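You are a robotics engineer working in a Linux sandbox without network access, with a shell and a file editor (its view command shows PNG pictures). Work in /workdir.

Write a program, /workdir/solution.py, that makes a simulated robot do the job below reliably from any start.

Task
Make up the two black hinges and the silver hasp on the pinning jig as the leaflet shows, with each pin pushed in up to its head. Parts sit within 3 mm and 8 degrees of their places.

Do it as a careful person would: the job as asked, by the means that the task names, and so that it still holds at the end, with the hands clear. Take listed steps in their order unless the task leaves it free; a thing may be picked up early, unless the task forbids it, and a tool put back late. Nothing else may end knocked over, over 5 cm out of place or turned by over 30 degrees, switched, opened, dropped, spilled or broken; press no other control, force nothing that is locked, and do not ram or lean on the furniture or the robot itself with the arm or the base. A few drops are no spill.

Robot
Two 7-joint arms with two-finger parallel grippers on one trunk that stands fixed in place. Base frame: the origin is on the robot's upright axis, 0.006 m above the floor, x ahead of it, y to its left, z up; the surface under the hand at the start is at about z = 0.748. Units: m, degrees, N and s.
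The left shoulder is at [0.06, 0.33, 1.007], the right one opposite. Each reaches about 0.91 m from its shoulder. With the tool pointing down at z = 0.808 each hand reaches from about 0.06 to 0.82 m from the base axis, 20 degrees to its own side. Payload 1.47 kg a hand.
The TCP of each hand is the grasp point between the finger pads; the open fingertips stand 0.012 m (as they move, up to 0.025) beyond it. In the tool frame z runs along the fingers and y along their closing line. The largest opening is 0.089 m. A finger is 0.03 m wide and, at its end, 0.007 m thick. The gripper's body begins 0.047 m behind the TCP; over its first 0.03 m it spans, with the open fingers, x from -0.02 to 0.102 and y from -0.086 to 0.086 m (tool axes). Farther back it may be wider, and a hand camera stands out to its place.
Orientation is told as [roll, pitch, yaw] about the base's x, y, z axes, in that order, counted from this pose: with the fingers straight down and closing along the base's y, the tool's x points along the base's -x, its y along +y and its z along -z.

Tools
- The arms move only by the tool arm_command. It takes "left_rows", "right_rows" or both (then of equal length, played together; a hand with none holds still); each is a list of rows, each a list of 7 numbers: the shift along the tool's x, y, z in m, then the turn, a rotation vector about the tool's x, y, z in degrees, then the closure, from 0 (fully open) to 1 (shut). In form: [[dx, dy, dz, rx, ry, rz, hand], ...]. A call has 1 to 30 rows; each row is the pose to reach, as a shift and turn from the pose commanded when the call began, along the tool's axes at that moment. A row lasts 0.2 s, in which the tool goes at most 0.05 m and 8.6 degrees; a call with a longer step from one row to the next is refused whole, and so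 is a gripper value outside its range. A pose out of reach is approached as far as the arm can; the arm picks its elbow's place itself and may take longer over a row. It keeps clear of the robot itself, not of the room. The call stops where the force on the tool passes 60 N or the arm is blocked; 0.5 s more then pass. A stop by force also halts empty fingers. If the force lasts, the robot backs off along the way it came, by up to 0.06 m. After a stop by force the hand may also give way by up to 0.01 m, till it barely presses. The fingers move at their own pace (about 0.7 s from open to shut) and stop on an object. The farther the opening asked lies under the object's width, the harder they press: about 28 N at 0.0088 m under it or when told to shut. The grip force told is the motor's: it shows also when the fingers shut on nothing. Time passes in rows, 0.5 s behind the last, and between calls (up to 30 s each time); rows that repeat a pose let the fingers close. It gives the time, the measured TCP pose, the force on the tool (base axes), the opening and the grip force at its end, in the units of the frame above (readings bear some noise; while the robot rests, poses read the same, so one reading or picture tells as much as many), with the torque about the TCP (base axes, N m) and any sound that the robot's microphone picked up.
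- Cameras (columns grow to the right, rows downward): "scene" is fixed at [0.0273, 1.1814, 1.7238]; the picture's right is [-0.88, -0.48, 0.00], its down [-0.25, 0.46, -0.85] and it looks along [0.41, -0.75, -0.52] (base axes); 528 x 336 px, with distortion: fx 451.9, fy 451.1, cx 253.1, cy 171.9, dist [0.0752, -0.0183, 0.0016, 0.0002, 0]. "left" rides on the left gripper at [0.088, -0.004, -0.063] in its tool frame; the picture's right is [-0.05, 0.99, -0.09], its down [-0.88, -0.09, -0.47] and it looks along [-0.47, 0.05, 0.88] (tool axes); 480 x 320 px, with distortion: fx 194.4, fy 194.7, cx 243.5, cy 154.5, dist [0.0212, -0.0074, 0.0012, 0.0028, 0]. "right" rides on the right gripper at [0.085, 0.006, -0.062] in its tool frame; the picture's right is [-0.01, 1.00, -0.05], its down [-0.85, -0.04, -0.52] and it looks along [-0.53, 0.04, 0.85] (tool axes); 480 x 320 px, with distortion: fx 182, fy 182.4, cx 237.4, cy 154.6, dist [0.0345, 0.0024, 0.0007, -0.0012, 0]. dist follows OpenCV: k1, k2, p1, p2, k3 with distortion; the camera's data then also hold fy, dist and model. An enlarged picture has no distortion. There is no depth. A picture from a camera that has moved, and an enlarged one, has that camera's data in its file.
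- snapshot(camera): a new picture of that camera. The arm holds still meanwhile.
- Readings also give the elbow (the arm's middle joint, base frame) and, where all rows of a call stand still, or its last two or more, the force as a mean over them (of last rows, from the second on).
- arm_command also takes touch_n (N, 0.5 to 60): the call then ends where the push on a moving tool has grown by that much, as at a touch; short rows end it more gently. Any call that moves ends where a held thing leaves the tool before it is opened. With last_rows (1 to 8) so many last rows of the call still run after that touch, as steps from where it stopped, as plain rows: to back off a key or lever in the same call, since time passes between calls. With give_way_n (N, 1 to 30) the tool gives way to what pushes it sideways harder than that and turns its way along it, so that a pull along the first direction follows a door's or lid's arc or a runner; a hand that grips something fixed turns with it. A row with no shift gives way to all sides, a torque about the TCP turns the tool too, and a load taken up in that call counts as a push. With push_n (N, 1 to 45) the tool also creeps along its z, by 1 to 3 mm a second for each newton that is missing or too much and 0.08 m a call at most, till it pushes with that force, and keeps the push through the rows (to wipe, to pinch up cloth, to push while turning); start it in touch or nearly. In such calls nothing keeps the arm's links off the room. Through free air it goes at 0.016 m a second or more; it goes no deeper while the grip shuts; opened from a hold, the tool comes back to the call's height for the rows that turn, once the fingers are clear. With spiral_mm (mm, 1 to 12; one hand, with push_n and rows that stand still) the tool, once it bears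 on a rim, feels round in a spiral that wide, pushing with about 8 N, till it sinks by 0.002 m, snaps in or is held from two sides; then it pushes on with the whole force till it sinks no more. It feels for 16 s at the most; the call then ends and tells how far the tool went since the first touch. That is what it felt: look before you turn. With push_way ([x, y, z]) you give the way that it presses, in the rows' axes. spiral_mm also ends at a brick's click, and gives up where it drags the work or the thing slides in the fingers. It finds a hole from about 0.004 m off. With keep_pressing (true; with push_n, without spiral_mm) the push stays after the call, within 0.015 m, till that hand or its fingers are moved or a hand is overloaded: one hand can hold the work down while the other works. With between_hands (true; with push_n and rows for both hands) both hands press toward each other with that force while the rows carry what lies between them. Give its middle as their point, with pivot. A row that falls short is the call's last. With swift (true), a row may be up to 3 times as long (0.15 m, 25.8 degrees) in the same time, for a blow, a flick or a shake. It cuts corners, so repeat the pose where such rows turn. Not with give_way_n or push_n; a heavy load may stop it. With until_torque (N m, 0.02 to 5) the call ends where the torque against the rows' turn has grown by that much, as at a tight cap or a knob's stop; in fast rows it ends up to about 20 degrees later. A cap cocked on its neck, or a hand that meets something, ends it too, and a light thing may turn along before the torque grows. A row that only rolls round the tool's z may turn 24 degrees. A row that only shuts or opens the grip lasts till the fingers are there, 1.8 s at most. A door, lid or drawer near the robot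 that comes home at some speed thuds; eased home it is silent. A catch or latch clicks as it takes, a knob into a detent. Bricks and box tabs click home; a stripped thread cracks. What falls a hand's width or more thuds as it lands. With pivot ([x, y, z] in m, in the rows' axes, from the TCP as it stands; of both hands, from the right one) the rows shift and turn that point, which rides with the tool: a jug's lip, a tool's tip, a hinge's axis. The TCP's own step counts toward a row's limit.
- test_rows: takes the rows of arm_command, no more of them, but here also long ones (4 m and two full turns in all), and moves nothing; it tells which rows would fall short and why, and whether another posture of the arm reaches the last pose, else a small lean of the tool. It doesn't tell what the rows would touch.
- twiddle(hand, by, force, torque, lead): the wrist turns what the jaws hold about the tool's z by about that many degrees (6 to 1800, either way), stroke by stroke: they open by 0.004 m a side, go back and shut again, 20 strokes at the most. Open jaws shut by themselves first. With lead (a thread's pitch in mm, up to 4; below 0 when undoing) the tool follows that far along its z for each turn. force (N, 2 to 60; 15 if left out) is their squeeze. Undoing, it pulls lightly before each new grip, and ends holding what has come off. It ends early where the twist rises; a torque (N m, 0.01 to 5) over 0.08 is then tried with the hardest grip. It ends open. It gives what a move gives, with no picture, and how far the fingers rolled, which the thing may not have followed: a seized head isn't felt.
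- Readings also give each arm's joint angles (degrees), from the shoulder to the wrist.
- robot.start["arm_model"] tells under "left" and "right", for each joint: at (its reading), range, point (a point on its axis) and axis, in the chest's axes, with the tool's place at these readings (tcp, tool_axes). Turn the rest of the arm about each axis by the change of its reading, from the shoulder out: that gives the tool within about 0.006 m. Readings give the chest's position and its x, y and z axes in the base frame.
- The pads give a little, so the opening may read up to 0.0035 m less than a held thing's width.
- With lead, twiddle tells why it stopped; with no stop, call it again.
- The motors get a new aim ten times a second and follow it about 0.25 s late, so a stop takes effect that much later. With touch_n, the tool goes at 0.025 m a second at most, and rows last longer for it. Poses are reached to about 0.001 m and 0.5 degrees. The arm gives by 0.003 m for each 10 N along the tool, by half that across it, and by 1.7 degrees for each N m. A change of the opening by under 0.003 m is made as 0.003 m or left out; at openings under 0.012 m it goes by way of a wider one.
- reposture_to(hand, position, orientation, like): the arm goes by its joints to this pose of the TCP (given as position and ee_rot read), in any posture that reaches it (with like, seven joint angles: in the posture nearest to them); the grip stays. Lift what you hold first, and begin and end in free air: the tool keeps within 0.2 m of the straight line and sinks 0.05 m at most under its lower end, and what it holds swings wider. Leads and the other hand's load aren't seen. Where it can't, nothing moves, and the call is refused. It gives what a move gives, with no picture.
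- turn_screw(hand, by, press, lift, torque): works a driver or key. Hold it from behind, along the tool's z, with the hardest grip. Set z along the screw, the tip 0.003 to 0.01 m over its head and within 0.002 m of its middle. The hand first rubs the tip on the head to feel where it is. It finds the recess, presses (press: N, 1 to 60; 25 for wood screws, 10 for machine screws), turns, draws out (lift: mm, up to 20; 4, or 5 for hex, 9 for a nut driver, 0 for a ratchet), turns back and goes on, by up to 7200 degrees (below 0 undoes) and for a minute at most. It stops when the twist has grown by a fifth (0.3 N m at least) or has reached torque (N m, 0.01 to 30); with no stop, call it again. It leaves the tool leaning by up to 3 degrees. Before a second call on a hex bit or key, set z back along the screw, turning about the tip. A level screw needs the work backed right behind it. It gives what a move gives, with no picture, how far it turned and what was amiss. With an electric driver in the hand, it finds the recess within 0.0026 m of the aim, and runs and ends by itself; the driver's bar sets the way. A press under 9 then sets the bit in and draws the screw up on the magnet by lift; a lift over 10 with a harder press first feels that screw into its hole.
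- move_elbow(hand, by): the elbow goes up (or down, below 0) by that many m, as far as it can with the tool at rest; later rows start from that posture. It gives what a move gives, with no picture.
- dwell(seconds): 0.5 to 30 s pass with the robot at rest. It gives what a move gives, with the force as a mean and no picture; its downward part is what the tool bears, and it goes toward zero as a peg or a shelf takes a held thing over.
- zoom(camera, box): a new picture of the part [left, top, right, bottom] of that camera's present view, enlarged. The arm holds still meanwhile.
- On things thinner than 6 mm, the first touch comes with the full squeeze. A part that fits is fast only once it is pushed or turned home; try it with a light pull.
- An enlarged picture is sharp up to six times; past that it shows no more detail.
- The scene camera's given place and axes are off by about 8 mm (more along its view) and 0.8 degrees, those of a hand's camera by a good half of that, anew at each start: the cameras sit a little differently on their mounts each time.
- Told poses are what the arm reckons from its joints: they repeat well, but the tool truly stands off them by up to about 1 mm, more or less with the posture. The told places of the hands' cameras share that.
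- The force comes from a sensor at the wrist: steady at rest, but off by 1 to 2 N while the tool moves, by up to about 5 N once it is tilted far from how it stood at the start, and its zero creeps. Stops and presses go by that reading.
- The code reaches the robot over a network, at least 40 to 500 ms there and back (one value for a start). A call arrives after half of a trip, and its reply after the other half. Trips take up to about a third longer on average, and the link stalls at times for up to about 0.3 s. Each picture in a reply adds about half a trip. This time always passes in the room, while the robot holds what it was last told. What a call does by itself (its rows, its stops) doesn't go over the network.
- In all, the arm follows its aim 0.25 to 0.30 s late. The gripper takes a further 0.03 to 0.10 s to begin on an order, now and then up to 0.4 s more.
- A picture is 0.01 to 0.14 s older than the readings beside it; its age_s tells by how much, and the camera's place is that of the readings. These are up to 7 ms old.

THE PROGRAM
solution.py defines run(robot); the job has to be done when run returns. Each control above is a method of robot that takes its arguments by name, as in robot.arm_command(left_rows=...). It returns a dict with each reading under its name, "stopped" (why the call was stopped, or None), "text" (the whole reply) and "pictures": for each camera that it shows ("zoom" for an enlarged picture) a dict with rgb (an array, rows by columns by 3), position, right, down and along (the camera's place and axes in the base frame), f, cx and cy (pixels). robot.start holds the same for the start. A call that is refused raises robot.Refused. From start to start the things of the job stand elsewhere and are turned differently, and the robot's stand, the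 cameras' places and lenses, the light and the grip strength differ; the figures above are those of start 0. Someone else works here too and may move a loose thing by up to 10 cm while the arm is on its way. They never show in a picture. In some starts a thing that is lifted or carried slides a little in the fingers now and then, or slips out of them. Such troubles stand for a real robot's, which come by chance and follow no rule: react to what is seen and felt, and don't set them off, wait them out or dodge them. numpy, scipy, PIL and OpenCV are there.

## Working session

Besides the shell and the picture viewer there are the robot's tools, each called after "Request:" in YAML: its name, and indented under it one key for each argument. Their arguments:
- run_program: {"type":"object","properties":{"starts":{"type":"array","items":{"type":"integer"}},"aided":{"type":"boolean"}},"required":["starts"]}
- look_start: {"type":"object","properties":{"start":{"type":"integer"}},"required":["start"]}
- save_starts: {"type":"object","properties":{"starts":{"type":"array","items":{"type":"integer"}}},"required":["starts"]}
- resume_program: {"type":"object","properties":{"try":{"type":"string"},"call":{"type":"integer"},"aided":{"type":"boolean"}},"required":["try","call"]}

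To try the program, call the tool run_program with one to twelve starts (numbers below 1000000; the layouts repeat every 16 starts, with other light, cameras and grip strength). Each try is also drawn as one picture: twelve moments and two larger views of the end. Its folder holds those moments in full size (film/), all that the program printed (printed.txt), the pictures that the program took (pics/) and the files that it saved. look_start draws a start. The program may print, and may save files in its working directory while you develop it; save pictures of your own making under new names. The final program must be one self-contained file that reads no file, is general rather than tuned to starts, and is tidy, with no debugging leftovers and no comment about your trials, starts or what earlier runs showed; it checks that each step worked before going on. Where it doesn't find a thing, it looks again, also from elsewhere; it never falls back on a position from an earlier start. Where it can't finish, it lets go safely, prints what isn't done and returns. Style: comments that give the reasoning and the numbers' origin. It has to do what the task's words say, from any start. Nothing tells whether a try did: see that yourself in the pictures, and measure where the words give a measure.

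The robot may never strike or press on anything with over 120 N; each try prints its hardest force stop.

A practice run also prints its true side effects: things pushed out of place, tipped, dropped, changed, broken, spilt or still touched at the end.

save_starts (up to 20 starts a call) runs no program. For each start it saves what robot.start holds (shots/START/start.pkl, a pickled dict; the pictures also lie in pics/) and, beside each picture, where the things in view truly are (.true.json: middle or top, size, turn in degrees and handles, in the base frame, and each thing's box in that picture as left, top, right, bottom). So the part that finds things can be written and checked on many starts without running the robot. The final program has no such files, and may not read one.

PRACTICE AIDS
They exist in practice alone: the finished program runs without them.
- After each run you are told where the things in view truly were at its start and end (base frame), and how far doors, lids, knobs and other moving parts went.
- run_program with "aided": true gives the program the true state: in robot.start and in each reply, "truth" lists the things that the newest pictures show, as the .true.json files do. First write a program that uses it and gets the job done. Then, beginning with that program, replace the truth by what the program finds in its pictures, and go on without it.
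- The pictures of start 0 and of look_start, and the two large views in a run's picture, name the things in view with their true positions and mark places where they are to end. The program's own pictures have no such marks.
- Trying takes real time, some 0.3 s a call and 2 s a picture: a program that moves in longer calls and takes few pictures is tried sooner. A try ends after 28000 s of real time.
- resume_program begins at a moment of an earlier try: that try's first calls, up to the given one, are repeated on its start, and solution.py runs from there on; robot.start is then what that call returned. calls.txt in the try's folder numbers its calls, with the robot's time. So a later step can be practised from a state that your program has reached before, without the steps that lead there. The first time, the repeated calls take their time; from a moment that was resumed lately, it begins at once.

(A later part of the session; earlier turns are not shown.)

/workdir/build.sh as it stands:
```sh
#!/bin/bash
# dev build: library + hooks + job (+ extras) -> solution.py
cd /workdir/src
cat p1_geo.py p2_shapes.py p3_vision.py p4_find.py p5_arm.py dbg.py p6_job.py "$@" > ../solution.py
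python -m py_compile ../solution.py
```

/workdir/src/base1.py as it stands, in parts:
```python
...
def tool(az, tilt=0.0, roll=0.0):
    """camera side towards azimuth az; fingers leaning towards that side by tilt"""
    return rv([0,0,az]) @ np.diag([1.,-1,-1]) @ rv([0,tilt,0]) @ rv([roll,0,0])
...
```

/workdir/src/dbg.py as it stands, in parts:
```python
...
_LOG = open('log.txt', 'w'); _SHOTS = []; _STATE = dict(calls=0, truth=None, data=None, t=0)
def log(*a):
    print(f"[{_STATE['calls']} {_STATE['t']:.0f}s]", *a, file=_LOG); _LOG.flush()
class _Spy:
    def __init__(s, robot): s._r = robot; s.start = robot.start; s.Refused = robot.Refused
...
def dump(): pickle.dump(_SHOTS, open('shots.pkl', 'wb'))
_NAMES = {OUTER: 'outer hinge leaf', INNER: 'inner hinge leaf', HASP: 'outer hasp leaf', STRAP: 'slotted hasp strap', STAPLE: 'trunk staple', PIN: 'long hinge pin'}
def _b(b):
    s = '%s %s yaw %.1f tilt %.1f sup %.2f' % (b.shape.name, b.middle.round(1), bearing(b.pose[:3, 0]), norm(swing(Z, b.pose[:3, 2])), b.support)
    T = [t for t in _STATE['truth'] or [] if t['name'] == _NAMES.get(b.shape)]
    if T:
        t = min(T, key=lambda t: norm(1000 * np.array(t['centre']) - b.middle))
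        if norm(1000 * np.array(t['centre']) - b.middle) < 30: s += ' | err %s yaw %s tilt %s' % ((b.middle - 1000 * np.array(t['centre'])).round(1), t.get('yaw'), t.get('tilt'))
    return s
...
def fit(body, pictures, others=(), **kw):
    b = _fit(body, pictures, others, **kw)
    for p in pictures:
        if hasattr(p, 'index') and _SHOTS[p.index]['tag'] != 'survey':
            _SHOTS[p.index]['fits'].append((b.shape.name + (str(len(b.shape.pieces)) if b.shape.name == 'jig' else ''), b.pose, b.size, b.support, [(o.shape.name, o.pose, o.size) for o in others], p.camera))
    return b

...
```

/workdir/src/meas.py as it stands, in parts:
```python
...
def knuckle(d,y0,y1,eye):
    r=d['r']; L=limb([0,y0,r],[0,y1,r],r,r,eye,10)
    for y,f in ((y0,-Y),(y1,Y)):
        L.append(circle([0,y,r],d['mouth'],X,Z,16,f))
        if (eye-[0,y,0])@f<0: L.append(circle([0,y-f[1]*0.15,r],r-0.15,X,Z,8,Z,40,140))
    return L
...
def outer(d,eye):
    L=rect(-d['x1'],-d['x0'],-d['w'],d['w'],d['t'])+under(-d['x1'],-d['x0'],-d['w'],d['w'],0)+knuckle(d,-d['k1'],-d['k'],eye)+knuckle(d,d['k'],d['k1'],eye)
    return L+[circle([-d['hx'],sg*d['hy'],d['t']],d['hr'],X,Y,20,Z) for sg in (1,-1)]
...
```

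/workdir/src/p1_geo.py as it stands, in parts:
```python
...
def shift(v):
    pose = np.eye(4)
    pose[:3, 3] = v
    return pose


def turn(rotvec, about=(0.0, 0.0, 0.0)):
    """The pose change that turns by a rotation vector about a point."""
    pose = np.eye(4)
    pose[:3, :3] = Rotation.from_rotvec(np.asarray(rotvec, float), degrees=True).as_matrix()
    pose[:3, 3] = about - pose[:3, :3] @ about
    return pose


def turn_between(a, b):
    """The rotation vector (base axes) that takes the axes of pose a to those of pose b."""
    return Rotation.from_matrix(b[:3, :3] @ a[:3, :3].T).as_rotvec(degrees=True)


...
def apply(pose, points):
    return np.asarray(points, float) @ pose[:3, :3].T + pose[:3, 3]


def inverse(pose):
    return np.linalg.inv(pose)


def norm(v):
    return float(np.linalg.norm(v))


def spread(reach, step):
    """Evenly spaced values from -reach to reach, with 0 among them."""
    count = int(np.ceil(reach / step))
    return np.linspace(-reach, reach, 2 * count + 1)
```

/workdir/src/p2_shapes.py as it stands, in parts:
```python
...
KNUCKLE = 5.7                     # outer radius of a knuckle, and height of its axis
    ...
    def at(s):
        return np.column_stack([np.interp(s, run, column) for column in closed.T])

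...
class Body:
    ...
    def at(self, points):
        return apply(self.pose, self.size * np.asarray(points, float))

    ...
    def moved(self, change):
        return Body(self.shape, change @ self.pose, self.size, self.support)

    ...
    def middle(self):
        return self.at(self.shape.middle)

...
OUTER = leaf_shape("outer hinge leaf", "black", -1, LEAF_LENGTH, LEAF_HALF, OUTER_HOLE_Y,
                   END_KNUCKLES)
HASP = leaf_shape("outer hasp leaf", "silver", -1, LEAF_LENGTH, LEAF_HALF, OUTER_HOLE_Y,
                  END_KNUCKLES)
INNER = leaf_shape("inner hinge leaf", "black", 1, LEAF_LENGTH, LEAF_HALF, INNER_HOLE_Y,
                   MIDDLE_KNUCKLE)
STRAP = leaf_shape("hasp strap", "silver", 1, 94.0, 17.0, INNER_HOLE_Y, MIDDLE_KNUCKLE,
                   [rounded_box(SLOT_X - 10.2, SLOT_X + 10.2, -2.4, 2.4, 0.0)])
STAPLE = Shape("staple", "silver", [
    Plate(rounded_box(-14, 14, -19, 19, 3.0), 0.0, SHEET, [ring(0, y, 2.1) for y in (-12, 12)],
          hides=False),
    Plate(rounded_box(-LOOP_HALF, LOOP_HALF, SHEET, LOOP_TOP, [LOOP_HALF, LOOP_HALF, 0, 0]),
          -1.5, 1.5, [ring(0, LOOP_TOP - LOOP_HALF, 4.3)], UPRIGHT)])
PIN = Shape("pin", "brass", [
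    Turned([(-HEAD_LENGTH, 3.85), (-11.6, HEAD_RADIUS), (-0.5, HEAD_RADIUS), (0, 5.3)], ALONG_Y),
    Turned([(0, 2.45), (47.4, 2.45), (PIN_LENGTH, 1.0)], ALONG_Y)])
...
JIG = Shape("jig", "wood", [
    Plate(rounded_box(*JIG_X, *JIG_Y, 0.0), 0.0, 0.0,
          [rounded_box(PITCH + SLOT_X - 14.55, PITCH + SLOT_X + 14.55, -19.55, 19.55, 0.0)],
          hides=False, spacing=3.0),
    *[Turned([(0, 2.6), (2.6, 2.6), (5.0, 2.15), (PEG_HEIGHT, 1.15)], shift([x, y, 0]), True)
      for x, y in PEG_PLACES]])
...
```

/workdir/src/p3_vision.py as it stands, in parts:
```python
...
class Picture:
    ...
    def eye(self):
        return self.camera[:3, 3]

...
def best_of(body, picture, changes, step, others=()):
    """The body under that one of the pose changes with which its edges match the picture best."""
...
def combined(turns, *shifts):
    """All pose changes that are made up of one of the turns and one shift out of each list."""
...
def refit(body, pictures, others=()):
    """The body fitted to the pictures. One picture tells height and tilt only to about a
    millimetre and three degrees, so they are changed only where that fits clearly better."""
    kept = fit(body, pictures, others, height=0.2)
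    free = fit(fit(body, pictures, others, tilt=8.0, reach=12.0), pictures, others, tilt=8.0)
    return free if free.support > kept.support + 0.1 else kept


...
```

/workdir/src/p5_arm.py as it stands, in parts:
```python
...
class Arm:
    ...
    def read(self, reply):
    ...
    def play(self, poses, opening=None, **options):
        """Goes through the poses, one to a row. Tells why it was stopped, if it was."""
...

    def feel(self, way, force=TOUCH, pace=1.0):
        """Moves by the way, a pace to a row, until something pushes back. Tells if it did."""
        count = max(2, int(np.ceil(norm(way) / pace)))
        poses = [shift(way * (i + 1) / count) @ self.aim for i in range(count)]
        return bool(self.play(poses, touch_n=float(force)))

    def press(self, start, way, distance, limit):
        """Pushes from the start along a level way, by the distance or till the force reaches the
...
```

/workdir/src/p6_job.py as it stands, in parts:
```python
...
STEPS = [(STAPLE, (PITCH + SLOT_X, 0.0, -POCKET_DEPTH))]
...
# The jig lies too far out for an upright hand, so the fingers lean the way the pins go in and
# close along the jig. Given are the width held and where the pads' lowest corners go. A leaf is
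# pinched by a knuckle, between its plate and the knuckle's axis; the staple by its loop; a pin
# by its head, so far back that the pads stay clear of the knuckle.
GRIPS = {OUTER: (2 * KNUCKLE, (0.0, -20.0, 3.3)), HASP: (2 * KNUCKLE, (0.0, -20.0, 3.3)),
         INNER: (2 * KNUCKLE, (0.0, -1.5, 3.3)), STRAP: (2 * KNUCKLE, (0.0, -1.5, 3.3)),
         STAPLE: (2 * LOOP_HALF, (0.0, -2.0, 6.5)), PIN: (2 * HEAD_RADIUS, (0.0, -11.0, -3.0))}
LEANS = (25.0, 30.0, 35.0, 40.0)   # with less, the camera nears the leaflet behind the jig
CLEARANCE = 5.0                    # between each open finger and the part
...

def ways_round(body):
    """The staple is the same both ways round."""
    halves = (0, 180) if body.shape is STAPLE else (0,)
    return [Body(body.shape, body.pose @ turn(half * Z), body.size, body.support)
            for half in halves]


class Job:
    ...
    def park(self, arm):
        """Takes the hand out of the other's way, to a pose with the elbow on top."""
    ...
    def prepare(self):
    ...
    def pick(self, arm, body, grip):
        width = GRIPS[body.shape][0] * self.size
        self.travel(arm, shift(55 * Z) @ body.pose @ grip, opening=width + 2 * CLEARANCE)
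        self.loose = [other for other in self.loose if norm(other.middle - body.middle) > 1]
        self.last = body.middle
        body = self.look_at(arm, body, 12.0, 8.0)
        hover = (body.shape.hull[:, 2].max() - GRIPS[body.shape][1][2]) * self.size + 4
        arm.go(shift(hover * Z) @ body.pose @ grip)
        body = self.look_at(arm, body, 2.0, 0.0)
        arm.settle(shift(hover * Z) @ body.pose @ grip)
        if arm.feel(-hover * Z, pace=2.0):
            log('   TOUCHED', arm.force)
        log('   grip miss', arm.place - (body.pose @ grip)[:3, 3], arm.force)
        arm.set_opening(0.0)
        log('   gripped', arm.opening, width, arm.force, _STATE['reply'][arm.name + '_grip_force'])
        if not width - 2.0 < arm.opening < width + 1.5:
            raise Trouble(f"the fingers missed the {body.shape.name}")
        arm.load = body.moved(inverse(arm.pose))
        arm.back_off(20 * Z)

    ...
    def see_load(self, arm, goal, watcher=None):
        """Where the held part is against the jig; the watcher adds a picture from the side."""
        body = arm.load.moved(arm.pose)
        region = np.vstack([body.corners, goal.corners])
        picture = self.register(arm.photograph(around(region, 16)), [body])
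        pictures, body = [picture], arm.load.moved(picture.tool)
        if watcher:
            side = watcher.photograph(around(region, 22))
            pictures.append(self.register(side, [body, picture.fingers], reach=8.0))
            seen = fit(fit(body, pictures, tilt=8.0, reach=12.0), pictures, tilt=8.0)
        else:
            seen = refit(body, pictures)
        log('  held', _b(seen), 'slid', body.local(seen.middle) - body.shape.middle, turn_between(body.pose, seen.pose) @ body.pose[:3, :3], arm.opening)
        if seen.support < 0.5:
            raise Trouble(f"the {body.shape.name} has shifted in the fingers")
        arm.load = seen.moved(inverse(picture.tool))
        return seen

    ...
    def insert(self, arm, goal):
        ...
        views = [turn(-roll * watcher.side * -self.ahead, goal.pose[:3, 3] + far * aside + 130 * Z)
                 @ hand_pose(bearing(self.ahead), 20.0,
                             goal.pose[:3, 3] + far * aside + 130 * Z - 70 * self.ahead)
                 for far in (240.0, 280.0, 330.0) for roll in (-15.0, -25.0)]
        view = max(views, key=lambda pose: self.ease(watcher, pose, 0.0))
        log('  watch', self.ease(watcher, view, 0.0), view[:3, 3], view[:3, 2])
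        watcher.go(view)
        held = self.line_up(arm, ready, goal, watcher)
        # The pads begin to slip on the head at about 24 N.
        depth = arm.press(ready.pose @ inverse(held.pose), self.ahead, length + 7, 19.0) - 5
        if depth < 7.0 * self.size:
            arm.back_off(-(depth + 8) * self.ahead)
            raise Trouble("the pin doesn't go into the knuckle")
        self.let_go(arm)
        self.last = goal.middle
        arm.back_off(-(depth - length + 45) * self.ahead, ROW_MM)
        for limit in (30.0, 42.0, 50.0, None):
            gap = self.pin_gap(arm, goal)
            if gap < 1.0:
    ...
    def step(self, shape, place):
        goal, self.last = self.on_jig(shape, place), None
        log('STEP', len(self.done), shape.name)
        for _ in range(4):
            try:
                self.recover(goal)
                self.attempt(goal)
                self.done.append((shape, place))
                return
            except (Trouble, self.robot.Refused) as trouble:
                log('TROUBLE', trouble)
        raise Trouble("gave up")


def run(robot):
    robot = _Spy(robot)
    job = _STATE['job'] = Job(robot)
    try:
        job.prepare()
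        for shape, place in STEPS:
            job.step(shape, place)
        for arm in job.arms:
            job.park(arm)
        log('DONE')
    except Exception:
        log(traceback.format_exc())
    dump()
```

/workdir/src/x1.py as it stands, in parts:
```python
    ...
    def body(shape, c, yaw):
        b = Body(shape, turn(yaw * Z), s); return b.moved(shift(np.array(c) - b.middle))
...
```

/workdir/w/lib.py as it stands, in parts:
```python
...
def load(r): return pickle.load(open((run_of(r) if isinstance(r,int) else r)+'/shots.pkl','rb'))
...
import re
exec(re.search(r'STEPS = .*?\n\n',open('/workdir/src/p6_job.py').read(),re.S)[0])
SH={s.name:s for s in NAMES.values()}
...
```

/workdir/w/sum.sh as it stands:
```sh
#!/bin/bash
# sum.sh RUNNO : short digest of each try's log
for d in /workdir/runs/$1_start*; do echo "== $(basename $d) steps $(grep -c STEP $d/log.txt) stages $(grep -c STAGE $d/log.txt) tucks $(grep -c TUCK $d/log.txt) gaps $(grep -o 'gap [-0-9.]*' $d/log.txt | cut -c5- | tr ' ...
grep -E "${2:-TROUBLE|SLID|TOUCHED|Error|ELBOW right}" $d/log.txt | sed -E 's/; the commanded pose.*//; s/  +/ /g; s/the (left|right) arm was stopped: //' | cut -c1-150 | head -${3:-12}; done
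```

```bash
cd /workdir; sed -E 's/^\[[0-9 s]*\]//; s/array//; s/  +/ /g' runs/021_start31/log.txt | cut -c1-110
```

```text
 inner hinge leaf 90 2.5
 d 3.40 1.3 11.5 17.9 11.5 (([-1., -0., 19.]), 92.0, 0)
 d 2.30 -0.6 11.5 18.8 11.5 (([ 0., 1., 19.]), 90.0, 0)
 TEXT stopped in row 3 (left hand): the held thing left the tool; the commanded pose is now the measured one
 TEXT stopped in row 3 (left hand): the held thing left the tool; the commanded pose is now the measured one
 d 1.50 -0.1 11.5 7.8 9.2 (([ 0., -0., 0.]), 92.0, 0)
 inner hinge leaf -90 1.5
 d 2.70 0.0 11.5 16.7 11.5 (([-1., -0., 20.]), 92.0, 0)
 TEXT stopped in row 3 (left hand): the held thing left the tool; the commanded pose is now the measured one
 d 2.00 -0.1 11.5 17.3 10.0 (([ 0., -0., 0.]), 92.0, 0)
 hasp strap -90 4
 d 3.50 2.2 11.5 18.1 11.5 (([ 0., 0., 18.]), 92.0, 0)
 d 3.40 1.9 11.5 16.8 11.5 (([ 0., 0., 19.]), 92.0, 0)
 d 2.10 -0.2 11.5 18.5 10.7 (([ 1., -1., 6.]), 92.0, 16)
 outer hinge leaf -90 2.5
 d 3.35 0.4 11.5 18.6 11.5 (([-0., 0., 21.]), 76.0, 1)
 d 3.05 0.1 11.5 18.0 11.5 (([-0., 0., 21.]), 77.0, 4)
 d 3.75 0.4 11.5 18.0 11.5 (([ 1., 0., 20.]), 77.0, 2)
 d 4.75 0.2 11.5 17.4 11.5 (([-0., 0., 21.]), 77.0, 7)
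 d 5.25 0.3 11.5 17.7 11.5 (([-0., 0., 22.]), 77.0, 10)
 d 1.55 0.0 11.5 16.4 11.5 (([ 1., -1., 20.]), 76.0, 1)
 TEXT stopped in row 3 (left hand): the held thing left the tool; the commanded pose is now the measured one
 d 1.55 -0.2 8.9 0.0 8.9 (([-1., -1., 0.]), 70.0, 0)
```

```bash
cd /workdir
python - <<'E'
s=open('/workdir/src/p6_job.py').read()
def rep(a,b):
    global s
    assert s.count(a)==1,(s.count(a),a)
    s=s.replace(a,b)
rep('''A leaf is
# pinched by a knuckle, between its plate and the knuckle's axis; the staple by its loop; a pin
# by its head, so far back that the pads stay clear of the knuckle.
GRIPS = {OUTER: (2 * KNUCKLE, (0.0, -20.0, 3.3)), HASP: (2 * KNUCKLE, (0.0, -20.0, 3.3)),
         INNER: (2 * KNUCKLE, (0.0, -1.5, 3.3)), STRAP: (2 * KNUCKLE, (0.0, -1.5, 3.3)),''','''A leaf is
# pinched by a knuckle. That is squeezed out unless the pads reach 2 mm below its axis, and there
# is little more room, so one fingertip is set right down on the plate: lightly on an outer leaf,
# which would tip on its rest. The staple is held by its loop, and a pin by its head, so far back
# that the pads stay clear of the knuckle.
GRIPS = {OUTER: (2 * KNUCKLE, (0.0, -20.0, 2.1)), HASP: (2 * KNUCKLE, (0.0, -20.0, 2.1)),
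         INNER: (2 * KNUCKLE, (0.0, -1.5, 1.6)), STRAP: (2 * KNUCKLE, (0.0, -1.5, 1.6)),''')
rep('''        if arm.feel(-hover * Z, pace=2.0):
            log('   TOUCHED', arm.force)
''','''        arm.feel(-(hover - 2.5) * Z, pace=2.0)
        log('   TOUCHED' * bool(arm.stopped))
        arm.rest_at(body.pose @ grip)
''')
rep('''            seen = refit(body, pictures)
        log('  held\'''','''            seen = refit(body, pictures)
        if seen.support < 0.8:
            slid = find_slid(body, pictures)
            log('  SLID?', _b(seen), _b(slid))
            seen = slid if slid.support > seen.support + 0.1 else seen
        log('  held\'''')
rep('''        # The pads begin to slip on the head at about 24 N.
        depth = arm.press(ready.pose @ inverse(held.pose), self.ahead, length + 7, 19.0) - 5
        if depth < 7.0 * self.size:''','''        # The pads begin to creep on the head at about 15 N.
        depth = arm.press(ready.pose @ inverse(held.pose), self.ahead, length + 7, 13.0) - 5
        if depth < 5.0 * self.size:''')
rep('''def ways_round(body):''','''def find_slid(body, pictures):
    """A held part that has slid: between flat pads it can shift, swing about their closing line
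    and, if it is a leaf, droop about its knuckle."""
    across, closing, along = pictures[0].tool[:3, :3].T
    pivot = body.at(np.add(GRIPS[body.shape][1], [0.0, 3.0, 3.5]))
    droops = (0.0,) if body.shape in (PIN, STAPLE) else (0.0, 11.0, 22.0)
    shifts = combined([np.eye(4)], np.outer(spread(7.0, 0.8), across),
                      np.outer(spread(7.0, 1.2), along))
    found = []
    for droop, swung in itertools.product(droops, spread(32.0, 8.0)):
        change = (turn(swung * closing, pivot)
                  @ turn(droop * np.sign(body.shape.middle[0]) * body.pose[:3, 1], pivot))
        found.append(fit(best_of(body.moved(change), pictures[0], shifts, 1.5), pictures,
                         tilt=6.0, reach=10.0))
    return fit(max(found, key=lambda body: body.support), pictures, tilt=6.0)


def ways_round(body):''')
s=s[:s.index('def run(robot):')].rstrip()+'\n'
rep("        log('STEP', len(self.done), shape.name)\n        for _ in range(4):\n            try:\n","        log('STEP', len(self.done), shape.name)\n        for _ in range(4):\n            try:\n                log(_save(self))\n")
open('/workdir/src/p6_job.py','w').write(s)

s=open('/workdir/src/p5_arm.py').read()
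rep('''    def feel(self, way''','''    def rest_at(self, goal):
        """Goes down to the goal, or till it bears on something there. The arm moves in steps of a
        millimetre, so it aims lower until it is told that it is there."""
        rest = self.force[2]
        for lower in np.arange(0.0, 1.3, 0.3):
            self.play([shift(-lower * Z) @ goal] * 3)
            if self.place[2] < goal[2, 3] + 0.2 or self.force[2] > rest + 1.0:
                break

    def feel(self, way''')
open('/workdir/src/p5_arm.py','w').write(s)

s=open('/workdir/src/dbg.py').read()
rep('''def log(*a):
''','''def log(*a):
    if len(a) == 1 and not a[0]: return
''')
s+='''

import io, base64, zlib
_SH = {s.name: s for s in [*_NAMES, JIG]}; _SAVED = {}
def _save(job):
    class P(pickle.Pickler):
        def persistent_id(s, o):
            if isinstance(o, Shape): return o.name
            if isinstance(o, _Spy): return 'robot'
            if isinstance(o, type) and o.__name__ in ('Job', 'Arm', 'Body'): return 'class ' + o.__name__
            if isinstance(o, np.ndarray) and o.size > 100000: return 'rgb'
    f = io.BytesIO(); P(f).dump(job); _SAVED[_STATE['calls']] = base64.b64encode(zlib.compress(f.getvalue())).decode()
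    pickle.dump(_SAVED, open('states.pkl', 'wb'))
def _restore(robot, text):
    class U(pickle.Unpickler):
        def persistent_load(s, i): return robot if i == 'robot' else np.zeros((320, 480, 3)) if i == 'rgb' else globals()[i[6:]] if i.startswith('class ') else _SH[i]
    return U(io.BytesIO(zlib.decompress(base64.b64decode(text)))).load()
'''
open('/workdir/src/dbg.py','w').write(s)
open('/workdir/src/dev_run.py','w').write('''

def run(robot):
    robot = _Spy(robot)
    try:
        if '_RESUME' in globals():
            job = _STATE['job'] = _restore(robot, _RESUME); _STATE['calls'] = _CALLS
        else:
            job = _STATE['job'] = Job(robot)
            job.prepare()
        if '_experiment' in globals(): _experiment(job)
        else:
            for shape, place in STEPS[len(job.done):]:
                job.step(shape, place)
            for arm in job.arms:
                job.park(arm)
        log('DONE')
    except Exception:
        log(traceback.format_exc())
    dump()
''')
E
cat > resume.sh <<'E'
#!/bin/bash
# resume.sh RUN CALL [extra.py] : dev build that goes on from the job's saved state
cd /workdir
python - <<P
import pickle
S=pickle.load(open('runs/$1/states.pkl','rb')); print(sorted(S))
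open('src/_resume.py','w').write('\n_RESUME=%r\n_CALLS=$2\n'%S[$2])
P
./build.sh _resume.py $3 dev_run.py
E
chmod +x resume.sh; ./build.sh dev_run.py
```

```text
(no output)
```

Request:
run_program:
  starts: [28]
  aided: true

```text
start 28: the program ran to its end; ended at 479 s after 358 calls; force stops 0; side effects: the hand isn't clear of hj pin2; picture: runs/022_start28/film.png
truly, at the start (base frame, m): outer hinge leaf middle [0.555, -0.103, 0.675], turned -139.0 degrees; inner hinge leaf middle [0.572, -0.348, 0.675], turned -123.0 degrees; long hinge pin middle [0.601, 0.176, 0.674], turned -116.0 degrees; outer hinge leaf middle [0.498, -0.152, 0.675], turned -139.0 degrees; inner hinge leaf middle [0.528, -0.417, 0.675], turned -123.0 degrees; long hinge pin middle [0.585, 0.142, 0.674], turned -116.0 degrees; outer hasp leaf middle [0.611, -0.054, 0.675], turned -139.0 degrees; slotted hasp strap middle [0.469, -0.509, 0.675], turned -123.0 degrees; long hinge pin middle [0.569, 0.109, 0.674], turned -116.0 degrees; trunk staple middle [0.417, -0.108, 0.66], turned 141.0 degrees; pin board middle [0.574, 0.117, 0.662], turned -116.0 degrees; outer leaf board middle [0.556, -0.102, 0.659], turned -139.0 degrees; large thumb nut middle [0.625, 0.389, 0.665], turned -118.0 degrees; inner leaf board middle [0.515, -0.437, 0.659], turned -123.0 degrees; large thumb nut middle [0.648, 0.433, 0.665], turned -118.0 degrees; leaflet middle [0.852, -0.228, 0.776], turned -99.0 degrees
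truly, at the end (base frame, m): outer hinge leaf middle [0.555, -0.103, 0.675], turned -139.0 degrees; inner hinge leaf middle [0.693, -0.044, 0.682], turned -97.0 degrees; long hinge pin middle [0.601, 0.176, 0.674], turned -116.0 degrees; outer hinge leaf middle [0.438, -0.03, 0.654], turned -132.0 degrees; inner hinge leaf middle [0.528, -0.417, 0.675], turned -123.0 degrees; long hinge pin middle [0.585, 0.142, 0.674], turned -116.0 degrees; outer hasp leaf middle [0.611, -0.054, 0.675], turned -139.0 degrees; slotted hasp strap middle [0.469, -0.509, 0.675], turned -123.0 degrees; long hinge pin middle [0.396, -0.013, 0.654], turned -133.0 degrees; trunk staple middle [0.663, -0.286, 0.685], turned 83.0 degrees; outer leaf board middle [0.556, -0.102, 0.659], turned -139.0 degrees; pin board middle [0.574, 0.117, 0.662], turned -116.0 degrees; inner leaf board middle [0.515, -0.437, 0.659], turned -123.0 degrees; leaflet middle [0.852, -0.228, 0.776], turned -99.0 degrees
```

```bash
cd /workdir; w/sum.sh 022
```

```text
== 022_start28 steps 4 stages 0 tucks 0 gaps 35.06 34.02 32.76 32.66  
[170 245s] SLID? pin [636.6 -22.5 689.4] yaw -96.6 tilt 0.6 sup 0.70 | err [-0.4 -0.5 0.4] yaw -96.0 tilt 90 pin [636.6 -22.5 689.3] yaw -96.6 tilt 0.
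[174 248s] SLID? pin [640.4 -21.6 681.3] yaw -96.9 tilt 0.6 sup 0.70 | err [-0.6 -0.6 0.3] yaw -97.0 tilt 90 pin [640.4 -21.6 681.3] yaw -96.9 tilt 0.
[187 264s] SLID pin [ 0.08 -8.51 -7.14] tilt 96 dyaw 0 h 37 open 0.0
[272 371s] TROUBLE the pin doesn't go in up to its head
[296 398s] SLID? pin [637.4 -21.5 691.2] yaw -97.3 tilt 1.4 sup 0.56 | err [0.4 0.5 0.2] yaw -97.0 tilt 91 pin [631.8 -20.6 686. ] yaw -97.7 tilt 13.8
[297 400s] SLID pin [-0.24 0.29 3.14] tilt 97 dyaw 0 h 33 open 10.4
[299 400s] SLID? pin [639.1 -21.7 682.6] yaw -96.8 tilt 4.3 sup 0.43 | err [-0.9 0.3 -2.4] yaw -97.0 tilt 97 pin [634.3 -21.1 679.9] yaw -97.1 tilt 17
[299 400s] TROUBLE the pin has shifted in the fingers
[330 443s] SLID? pin [636.4 -21.1 688.5] yaw -96.7 tilt 2.7 sup 0.57 | err [0.4 0.9 0.5] yaw -96.0 tilt 92 pin [630.8 -20.2 683.5] yaw -97.3 tilt 14.8
[331 445s] SLID pin [-0.13 0.62 3.33] tilt 96 dyaw 3 h 32 open 10.0
[334 446s] SLID? pin [639.3 -21. 682.2] yaw -95.8 tilt 4.2 sup 0.45 | err [-0.7 1. -2.8] yaw -95.0 tilt 96 pin [634.6 -20.6 681.5] yaw -96.6 tilt 18.9
[334 446s] TROUBLE the pin has shifted in the fingers
```

```bash
cd /workdir; awk -F'[][ ]' '$2>=150 && $2<=300' runs/022_start28/log.txt | grep -vE " at (left|right)|  jig " | sed -E 's/ [0-9]+s\]/]/; s/  +/ /g' | cut -c1-150 | head -90
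```

```text
[152] part pin [567.7 108.8 672.3] yaw -115.7 tilt 0.0 sup 0.94 | err [-1.3 -0.2 -1.7] yaw -116.0 tilt 91
[152] part pin [584.1 142.7 671.6] yaw -115.5 tilt 0.0 sup 0.94 | err [-0.9 0.7 -2.4] yaw -116.0 tilt 91
[152] part pin [600.3 176.5 671.6] yaw -115.3 tilt 0.0 sup 0.94 | err [-0.7 0.5 -2.4] yaw -116.0 tilt 91
[152] carry 25.073467340454872 left (array([-10.84, -22.53, 0. ]), np.float64(-25.70431206070494))
[157] look pin [568.3 108.6 674. ] yaw -115.7 tilt 0.0 sup 0.96 | err [-0.7 -0.4 0. ] yaw -116.0 tilt 91
[159] look pin [568.5 108.9 674. ] yaw -115.7 tilt 0.0 sup 0.99 | err [-0.5 -0.1 -0. ] yaw -116.0 tilt 91
[162] grip miss [-0.34 -0.44 0.16] [ 0.6 -0.3 -0.4]
[163] gripped 10.4 9.990645038214678 [ 0.5 -0.5 -0.3] 28.2
[167] watch 26.02842155283038 [ 573.89 -255.21 811.83] [ 0.37 0.2 -0.91]
[170] SLID? pin [636.6 -22.5 689.4] yaw -96.6 tilt 0.6 sup 0.70 | err [-0.4 -0.5 0.4] yaw -96.0 tilt 90 pin [636.6 -22.5 689.3] yaw -96.6 tilt 0.7 sup
[170] held pin [636.6 -22.5 689.4] yaw -96.6 tilt 0.6 sup 0.70 | err [-0.4 -0.5 0.4] yaw -96.0 tilt 90 slid [-0.22 -0.2 0.84] [0.46 0. 0.37] 10.4
[174] SLID? pin [640.4 -21.6 681.3] yaw -96.9 tilt 0.6 sup 0.70 | err [-0.6 -0.6 0.3] yaw -97.0 tilt 90 pin [640.4 -21.6 681.3] yaw -96.9 tilt 0.5 sup
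[174] held pin [640.4 -21.6 681.3] yaw -96.9 tilt 0.6 sup 0.70 | err [-0.6 -0.6 0.3] yaw -97.0 tilt 90 slid [ 0.01 -0.02 -0.22] [0.07 0. 0.13] 10.4
[179] push 1.5 -0.1 N [ 0. 0. -0.29] [ 0.03 0.21 -0.3 ] 10.4
[180] push 5.4 0.1 N [ 0.01 0.08 -0.19] [ 0.05 0.38 -0.1 ] 10.4
[181] push 7.7 2.9 N [-0.03 -0.24 0.11] [0.04 0.35 0.6 ] 10.4
[182] push 8.1 4.0 N [-0.02 -0.18 -0.99] [0.03 0.22 0.5 ] 10.4
[183] push 8.9 4.4 N [-0.02 -0.2 -1.09] [ 0.02 0.17 -0.3 ] 10.4
[184] push 10.5 7.8 N [-0.01 -0.1 -0.69] [0.09 0.74 0.3 ] 10.4
[185] push 11.5 9.2 N [-0.03 -0.28 -1.29] [ 0.13 1.08 -0.2 ] 10.4
[186] push 11.7 10.0 N [ 0.01 0.05 -0.99] [0.05 0.38 0. ] 10.4
[187] TEXT stopped in row 2 (left hand): the held thing left the tool; the commanded pose is now the measured one
[187] SLID pin [ 0.08 -8.51 -7.14] tilt 96 dyaw 0 h 37 open 0.0
[187] push 21.5 0.0 N [0.07 0.54 3.71] [0. 0. 0.] 0.0
[192] gap 35.06 pin [653.7 -23.6 681.8] yaw -97.0 tilt 0.0 sup 0.87 | err [ 0.7 -0.6 2.8] yaw -97.0 tilt 96
[200] push 2.8 0.2 N [-0.03 -0.28 0.44] [-0. -0.02 0.1 ] 0.0
[201] push 5.2 -0.1 N [ 0.03 0.22 -0.46] [-0.02 -0.18 0.1 ] 0.0
[202] push 9.0 -0.0 N [ 0.05 0.39 -0.26] [-0.04 -0.3 0. ] 0.0
[203] push 12.1 0.1 N [-0.08 -0.64 -0.36] [-0.04 -0.31 0.2 ] 0.0
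[204] push 16.1 0.2 N [0.09 0.75 0.04] [-0.02 -0.12 0.1 ] 0.0
[205] push 19.7 0.2 N [-0.1 -0.82 0.54] [-0.02 -0.12 0.3 ] 0.0
[206] push 22.8 -0.0 N [-0.02 -0.14 -0.56] [-0.02 -0.2 0.3 ] 0.0
[207] push 26.6 -0.1 N [0. 0.03 0.64] [-0.01 -0.09 -0.1 ] 0.0
[208] push 30.1 0.1 N [ 0.01 0.06 -0.66] [-0. -0.01 0.4 ] 0.0
[209] push 33.3 0.1 N [0.04 0.35 0.14] [-0.04 -0.31 0.1 ] 0.0
[210] push 37.0 0.1 N [-0.01 -0.1 0.34] [-0.03 -0.21 0.4 ] 0.0
[211] push 38.7 0.0 N [0.04 0.3 0.04] [0. 0. 0.4] 0.0
[212] push 39.8 0.3 N [0.02 0.14 0.04] [-0.04 -0.33 0.3 ] 0.0
[213] push 42.1 0.1 N [-0.02 -0.19 0.24] [-0. -0.01 0.2 ] 0.0
[214] push 43.4 0.0 N [ 0.01 0.08 -0.66] [0. 0. 0.2] 0.0
[220] gap 34.02 pin [654.7 -23.8 681.8] yaw -97.0 tilt 0.0 sup 0.85 | err [1.7 0.2 3.8] yaw -97.0 tilt 99
[226] push 1.9 0.0 N [ 0.01 0.04 -0.16] [0.01 0.1 0. ] 0.0
[227] push 5.5 0.1 N [ 0.03 0.28 -0.16] [-0. -0.01 0. ] 0.0
[228] push 9.2 0.3 N [ 0.02 0.14 -0.06] [-0.02 -0.13 -0.1 ] 0.0
[229] push 12.9 0.2 N [0.05 0.39 0.34] [-0.04 -0.32 0. ] 0.0
[230] push 15.9 0.3 N [-0.07 -0.55 0.04] [-0.02 -0.13 0.1 ] 0.0
[231] push 19.6 0.2 N [-0.09 -0.7 0.24] [-0.04 -0.32 0. ] 0.0
[232] push 23.0 0.3 N [0.14 1.12 0.24] [ 0.01 0.06 -0.1 ] 0.0
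[233] push 26.5 -0.1 N [-0.02 -0.16 -0.86] [-0.03 -0.28 0. ] 0.0
[234] push 30.1 -0.1 N [-0. -0.02 0.14] [0.01 0.11 0.3 ] 0.0
[235] push 33.7 -0.0 N [-0.01 -0.07 0.44] [-0.01 -0.1 0.1 ] 0.0
[236] push 37.0 0.3 N [0.03 0.23 0.14] [-0.02 -0.13 0.1 ] 0.0
[237] push 38.4 0.1 N [-0. -0.01 -0.36] [-0.01 -0.11 0.2 ] 0.0
[238] push 39.8 0.0 N [-0. -0.04 -0.26] [0. 0. 0.2] 0.0
[239] push 41.2 0.2 N [ 0.02 0.13 -0.36] [-0.03 -0.22 0.2 ] 0.0
[240] push 43.5 0.2 N [0. 0.02 0.94] [-0.02 -0.12 0.1 ] 0.0
[246] gap 32.76 pin [656. -23.9 681.8] yaw -97.0 tilt 0.0 sup 0.82 | err [3. 0.1 5.8] yaw -97.0 tilt 103
[253] push 1.8 -0.1 N [0.06 0.48 0.24] [0.04 0.31 0.2 ] 0.0
[254] push 5.3 0.0 N [0.03 0.22 0.14] [0.04 0.3 0. ] 0.0
[255] push 9.4 -0.1 N [-0.03 -0.28 -0.16] [ 0.05 0.41 -0.1 ] 0.0
[256] push 12.2 0.1 N [0.02 0.15 0.14] [ 0.02 0.18 -0.2 ] 0.0
[257] push 16.0 0.1 N [-0.02 -0.19 0.04] [0.02 0.18 0. ] 0.0
[258] push 19.7 0.1 N [ 0.03 0.27 -0.06] [0.03 0.28 0.3 ] 0.0
[259] push 22.5 0.2 N [-0.06 -0.5 -0.36] [0.02 0.17 0.2 ] 0.0
[260] push 26.1 0.0 N [-0.02 -0.15 0.04] [0.05 0.39 0. ] 0.0
[261] push 29.8 -0.1 N [ 0.05 0.4 -0.06] [0.05 0.42 0.1 ] 0.0
[262] push 33.4 0.2 N [ 0.04 0.34 -0.06] [0.07 0.58 0.1 ] 0.0
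[263] push 36.9 0.1 N [-0.08 -0.64 0.44] [0.05 0.38 0.1 ] 0.0
[264] push 38.3 0.2 N [-0.02 -0.16 0.44] [0.02 0.17 0.4 ] 0.0
[265] push 39.6 0.0 N [ 0.02 0.19 -0.56] [0.04 0.3 0.3 ] 0.0
[266] push 41.2 0.3 N [ 0.07 0.58 -0.46] [0.06 0.47 0.2 ] 0.0
[272] gap 32.66 pin [656.1 -23.6 681.8] yaw -97.0 tilt 0.0 sup 0.80 | err [ 3.1 -0.6 5.8] yaw -97.0 tilt 103
[272] TROUBLE the pin doesn't go in up to its head
[275] part pin [651.9 -25.2 649.2] yaw -99.8 tilt 0.0 sup 0.88 | err [ -1.1 -2.2 -26.8] yaw -97.0 tilt 103
[275] part pin [672.8 -6.2 679.4] yaw -6.9 tilt 0.0 sup 0.73 | err [19.8 16.8 3.4] yaw -97.0 tilt 103
[275] carry 25.07346734045702 left (array([ -4.24, -24.64, 0. ]), np.float64(-9.775638930865673))
[278] look pin [652.8 -22.1 669.9] yaw -96.7 tilt 0.0 sup 0.78 | err [-0.2 0.9 -6.1] yaw -97.0 tilt 103
[280] look pin [653.3 -22.3 670.1] yaw -97.1 tilt 0.0 sup 0.84 | err [ 0.3 0.7 -5.9] yaw -97.0 tilt 103
[288] grip miss [ 0.12 0.08 -0.7 ] [ 0.2 -0.1 -0.6]
[289] gripped 10.4 9.990645038214678 [-0.1 -0.7 -0.6] 27.7
[293] watch 26.02842155283038 [ 573.89 -255.21 811.83] [ 0.37 0.2 -0.91]
[296] SLID? pin [637.4 -21.5 691.2] yaw -97.3 tilt 1.4 sup 0.56 | err [0.4 0.5 0.2] yaw -97.0 tilt 91 pin [631.8 -20.6 686. ] yaw -97.7 tilt 13.8 sup 
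[296] held pin [637.4 -21.5 691.2] yaw -97.3 tilt 1.4 sup 0.56 | err [0.4 0.5 0.2] yaw -97.0 tilt 91 slid [-0.37 0.76 1.34] [ 1.33 -0. -0.23] 10.4
[297] SLID pin [-0.24 0.29 3.14] tilt 97 dyaw 0 h 33 open 10.4
[299] SLID? pin [639.1 -21.7 682.6] yaw -96.8 tilt 4.3 sup 0.43 | err [-0.9 0.3 -2.4] yaw -97.0 tilt 97 pin [634.3 -21.1 679.9] yaw -97.1 tilt 17.4 su
[299] held pin [639.1 -21.7 682.6] yaw -96.8 tilt 4.3 sup 0.43 | err [-0.9 0.3 -2.4] yaw -97.0 tilt 97 slid [-0.11 -0.8 0.24] [ 4.45 -0.01 0.2 ] 10.4
[299] TROUBLE the pin has shifted in the fingers
```

View /workdir/runs/022_start28/film.png

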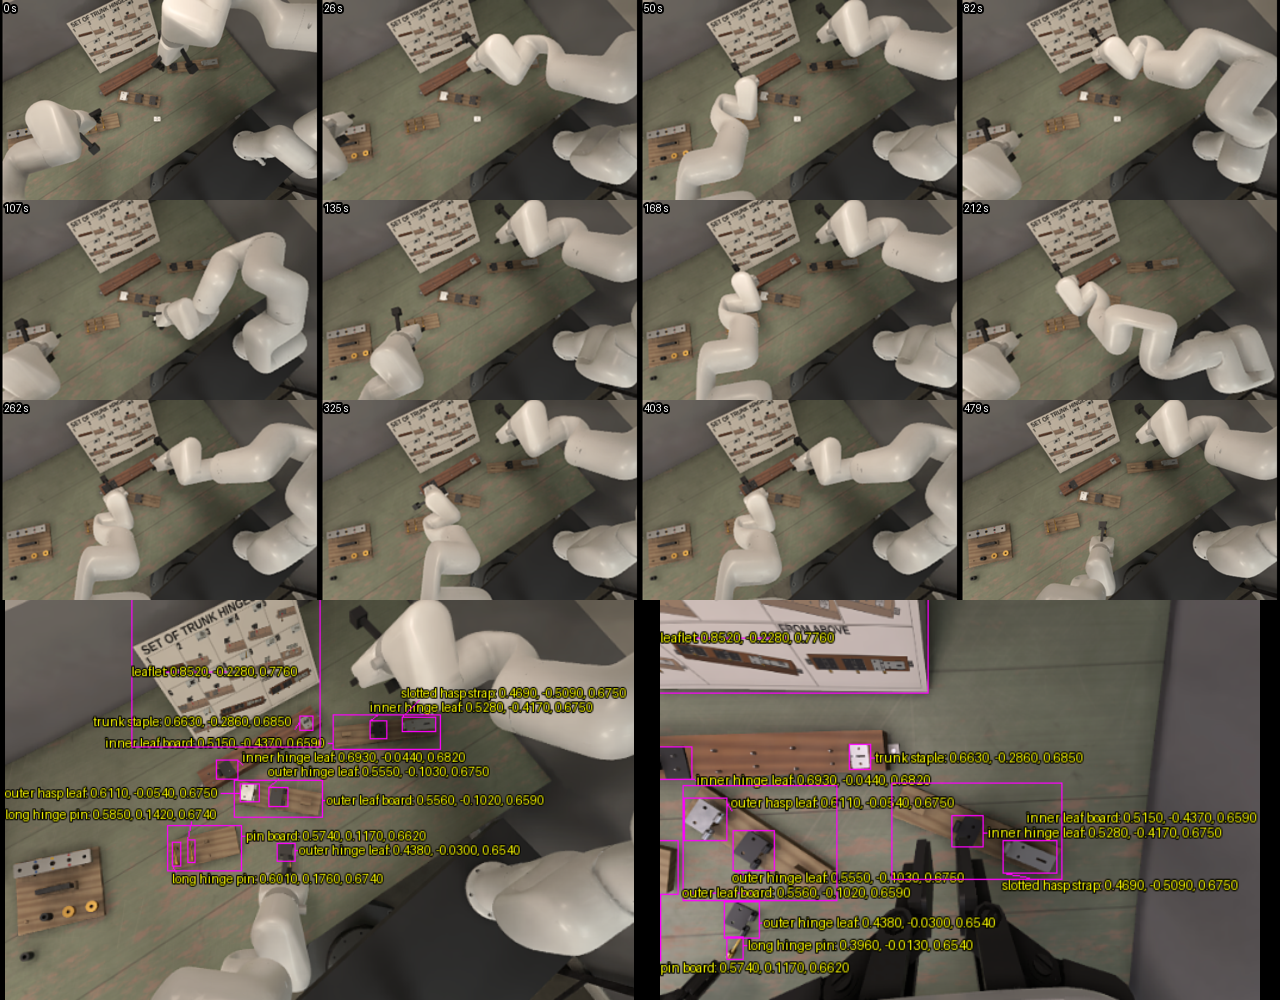

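```bash
cd /workdir
cat > src/x1.py <<'E'


def run(robot):
    robot = _Spy(robot)
    arm = Arm.__new__(Arm); arm.robot, arm.name, arm.side = robot, 'left', 1
    arm.read(robot.start); arm.aim, arm.asked = arm.pose, 0.0
    way = apply(turn(-7 * Z), X); start = arm.pose.copy(); rest = arm.force
    def truth():
        T = [t for t in _STATE['reply'].get('truth') or [] if t['name'] == _NAMES[PIN]]
        t = min(T, key=lambda t: norm(1000 * np.array(t['centre']) - arm.place)); return t['centre'], t['tilt']
    for i in range(45):
        gone = (arm.place - start[:3, 3]) @ way
        on_line = shift(gone * way) @ start
        change = shift((2.0 if i < 4 else 0.8) * way + 0.8 * (on_line[:3, 3] - arm.place)) @ turn(0.5 * turn_between(arm.pose, on_line), arm.aim[:3, 3])
        arm.play([change @ arm.aim] * 3)
        log('%.1f %.1f N z %.1f fz %.1f' % ((arm.place - start[:3, 3]) @ way, (rest - arm.force) @ way, arm.place[2] - start[2, 3], (arm.force - rest)[2]), arm.opening, truth())
        if arm.stopped: break
E
./build.sh x1.py
```

```text
(no output)
```

Request:
resume_program:
  try: "022_start28"
  call: 178
  aided: true

```text
start 28: the program ran to its end; ended at 312 s after 45 calls; force stops 0; side effects: hj pin2 is still touched; picture: runs/023_start28/film.png
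truly, at the start (base frame, m): outer hinge leaf middle [0.555, -0.103, 0.675], turned -139.0 degrees; inner hinge leaf middle [0.572, -0.348, 0.675], turned -123.0 degrees; long hinge pin middle [0.601, 0.176, 0.674], turned -116.0 degrees; outer hinge leaf middle [0.498, -0.152, 0.675], turned -139.0 degrees; inner hinge leaf middle [0.528, -0.417, 0.675], turned -123.0 degrees; long hinge pin middle [0.585, 0.142, 0.674], turned -116.0 degrees; outer hasp leaf middle [0.611, -0.054, 0.675], turned -139.0 degrees; slotted hasp strap middle [0.469, -0.509, 0.675], turned -123.0 degrees; long hinge pin middle [0.569, 0.109, 0.674], turned -116.0 degrees; trunk staple middle [0.417, -0.108, 0.66], turned 141.0 degrees; pin board middle [0.574, 0.117, 0.662], turned -116.0 degrees; outer leaf board middle [0.556, -0.102, 0.659], turned -139.0 degrees; large thumb nut middle [0.625, 0.389, 0.665], turned -118.0 degrees; inner leaf board middle [0.515, -0.437, 0.659], turned -123.0 degrees; large thumb nut middle [0.648, 0.433, 0.665], turned -118.0 degrees; leaflet middle [0.852, -0.228, 0.776], turned -99.0 degrees
truly, at the end (base frame, m): outer hinge leaf middle [0.555, -0.103, 0.675], turned -139.0 degrees; inner hinge leaf middle [0.693, -0.044, 0.682], turned -98.0 degrees; long hinge pin middle [0.601, 0.176, 0.674], turned -116.0 degrees; outer hinge leaf middle [0.697, -0.013, 0.682], turned -95.0 degrees; inner hinge leaf middle [0.528, -0.417, 0.675], turned -123.0 degrees; long hinge pin middle [0.585, 0.142, 0.674], turned -116.0 degrees; outer hasp leaf middle [0.611, -0.054, 0.675], turned -139.0 degrees; slotted hasp strap middle [0.469, -0.509, 0.675], turned -123.0 degrees; long hinge pin middle [0.67, -0.026, 0.682], turned -97.0 degrees; trunk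 staple middle [0.663, -0.286, 0.685], turned 83.0 degrees; outer leaf board middle [0.556, -0.102, 0.659], turned -139.0 degrees; pin board middle [0.574, 0.117, 0.662], turned -116.0 degrees; inner leaf board middle [0.515, -0.437, 0.659], turned -123.0 degrees; leaflet middle [0.852, -0.228, 0.776], turned -99.0 degrees; large thumb nut middle [0.625, 0.389, 0.665], turned -118.0 degrees; guide plate middle [0.762, 0.398, 0.673], turned 62.0 degrees
```

```bash
cd /workdir; sed -E 's/^\[[0-9 s]*\]//; s/  +/ /g' runs/023_start28/log.txt | cut -c1-90
```

```text
 1.4 0.2 N z -0.3 fz -0.1 10.4 ([0.642, -0.022, 0.682], 90)
 4.2 -0.1 N z 0.0 fz -0.2 10.4 ([0.644, -0.022, 0.682], 90)
 5.3 0.0 N z -0.3 fz -0.2 10.4 ([0.645, -0.022, 0.682], 90)
 6.9 2.0 N z -0.4 fz -0.4 10.4 ([0.647, -0.023, 0.682], 90)
 7.5 2.7 N z 0.3 fz -0.6 10.4 ([0.647, -0.023, 0.682], 90)
 7.8 3.4 N z 0.3 fz -0.1 10.4 ([0.648, -0.023, 0.682], 90)
 8.2 4.4 N z -0.3 fz 0.4 10.4 ([0.648, -0.023, 0.682], 90)
 8.4 5.2 N z -0.2 fz -0.2 10.4 ([0.649, -0.023, 0.682], 90)
 9.1 5.3 N z 0.0 fz -0.1 10.4 ([0.649, -0.023, 0.682], 90)
 9.2 6.1 N z 0.0 fz 0.2 10.4 ([0.649, -0.023, 0.682], 90)
 9.6 6.8 N z -0.3 fz 0.3 10.4 ([0.65, -0.023, 0.682], 90)
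 9.9 7.3 N z -1.2 fz 0.1 10.4 ([0.65, -0.023, 0.681], 91)
 10.7 8.6 N z -0.2 fz 0.1 10.4 ([0.65, -0.023, 0.682], 90)
 10.7 8.8 N z -0.2 fz -0.1 10.4 ([0.651, -0.023, 0.682], 90)
 11.0 9.2 N z -0.2 fz -0.3 10.4 ([0.651, -0.023, 0.682], 90)
 11.7 9.1 N z 0.0 fz -0.3 10.4 ([0.652, -0.024, 0.682], 90)
 11.8 9.4 N z -0.3 fz -0.2 10.4 ([0.652, -0.024, 0.682], 91)
 12.5 11.4 N z -0.9 fz 0.4 10.4 ([0.652, -0.023, 0.681], 91)
 12.5 11.9 N z -0.7 fz -0.5 10.4 ([0.652, -0.023, 0.681], 91)
 12.8 12.0 N z -0.5 fz -0.5 10.4 ([0.652, -0.023, 0.682], 91)
 13.2 13.0 N z 0.1 fz -0.3 10.4 ([0.653, -0.024, 0.682], 90)
 13.7 13.7 N z 0.0 fz 0.3 10.4 ([0.653, -0.023, 0.682], 90)
 14.7 13.8 N z -0.4 fz 0.0 10.4 ([0.654, -0.024, 0.682], 91)
 15.5 13.8 N z 0.1 fz -0.3 10.4 ([0.655, -0.024, 0.682], 90)
 16.3 13.5 N z 0.4 fz 0.1 10.4 ([0.655, -0.024, 0.682], 90)
 17.6 13.6 N z 0.6 fz -0.1 10.4 ([0.657, -0.024, 0.682], 90)
 18.0 13.5 N z 0.2 fz 0.5 10.4 ([0.657, -0.024, 0.682], 90)
 19.1 13.7 N z 0.0 fz -0.1 10.4 ([0.658, -0.024, 0.682], 90)
 19.1 13.8 N z 0.0 fz 0.1 10.4 ([0.658, -0.024, 0.682], 90)
 21.0 13.8 N z -0.2 fz 0.2 10.4 ([0.66, -0.024, 0.682], 90)
 21.7 13.6 N z -0.1 fz 0.1 10.4 ([0.661, -0.025, 0.682], 91)
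 21.7 13.7 N z -0.1 fz 0.0 10.4 ([0.661, -0.025, 0.682], 91)
 23.2 13.8 N z 0.0 fz 0.0 10.4 ([0.662, -0.025, 0.682], 91)
 23.3 13.7 N z 0.0 fz 0.0 10.4 ([0.662, -0.025, 0.682], 91)
 24.9 13.8 N z -0.4 fz 0.3 10.4 ([0.664, -0.025, 0.682], 91)
 25.0 12.9 N z -0.3 fz -0.8 10.4 ([0.664, -0.025, 0.682], 91)
 26.2 13.8 N z 0.3 fz -0.3 10.4 ([0.665, -0.025, 0.682], 90)
 27.1 13.5 N z 0.0 fz 0.8 10.4 ([0.666, -0.025, 0.682], 90)
 27.4 14.1 N z 0.0 fz 0.7 10.4 ([0.666, -0.025, 0.682], 90)
 28.8 13.7 N z 0.8 fz 0.0 10.4 ([0.667, -0.025, 0.682], 89)
 29.9 14.0 N z 0.2 fz 0.8 10.4 ([0.668, -0.025, 0.682], 90)
 30.8 14.1 N z 0.1 fz 0.6 10.4 ([0.669, -0.026, 0.682], 90)
 31.7 11.8 N z -0.5 fz -1.0 10.0 ([0.669, -0.026, 0.682], 91)
 32.3 12.2 N z -0.4 fz -0.9 10.4 ([0.67, -0.026, 0.682], 91)
 32.6 13.2 N z 0.4 fz -0.7 10.0 ([0.67, -0.026, 0.682], 90)
```

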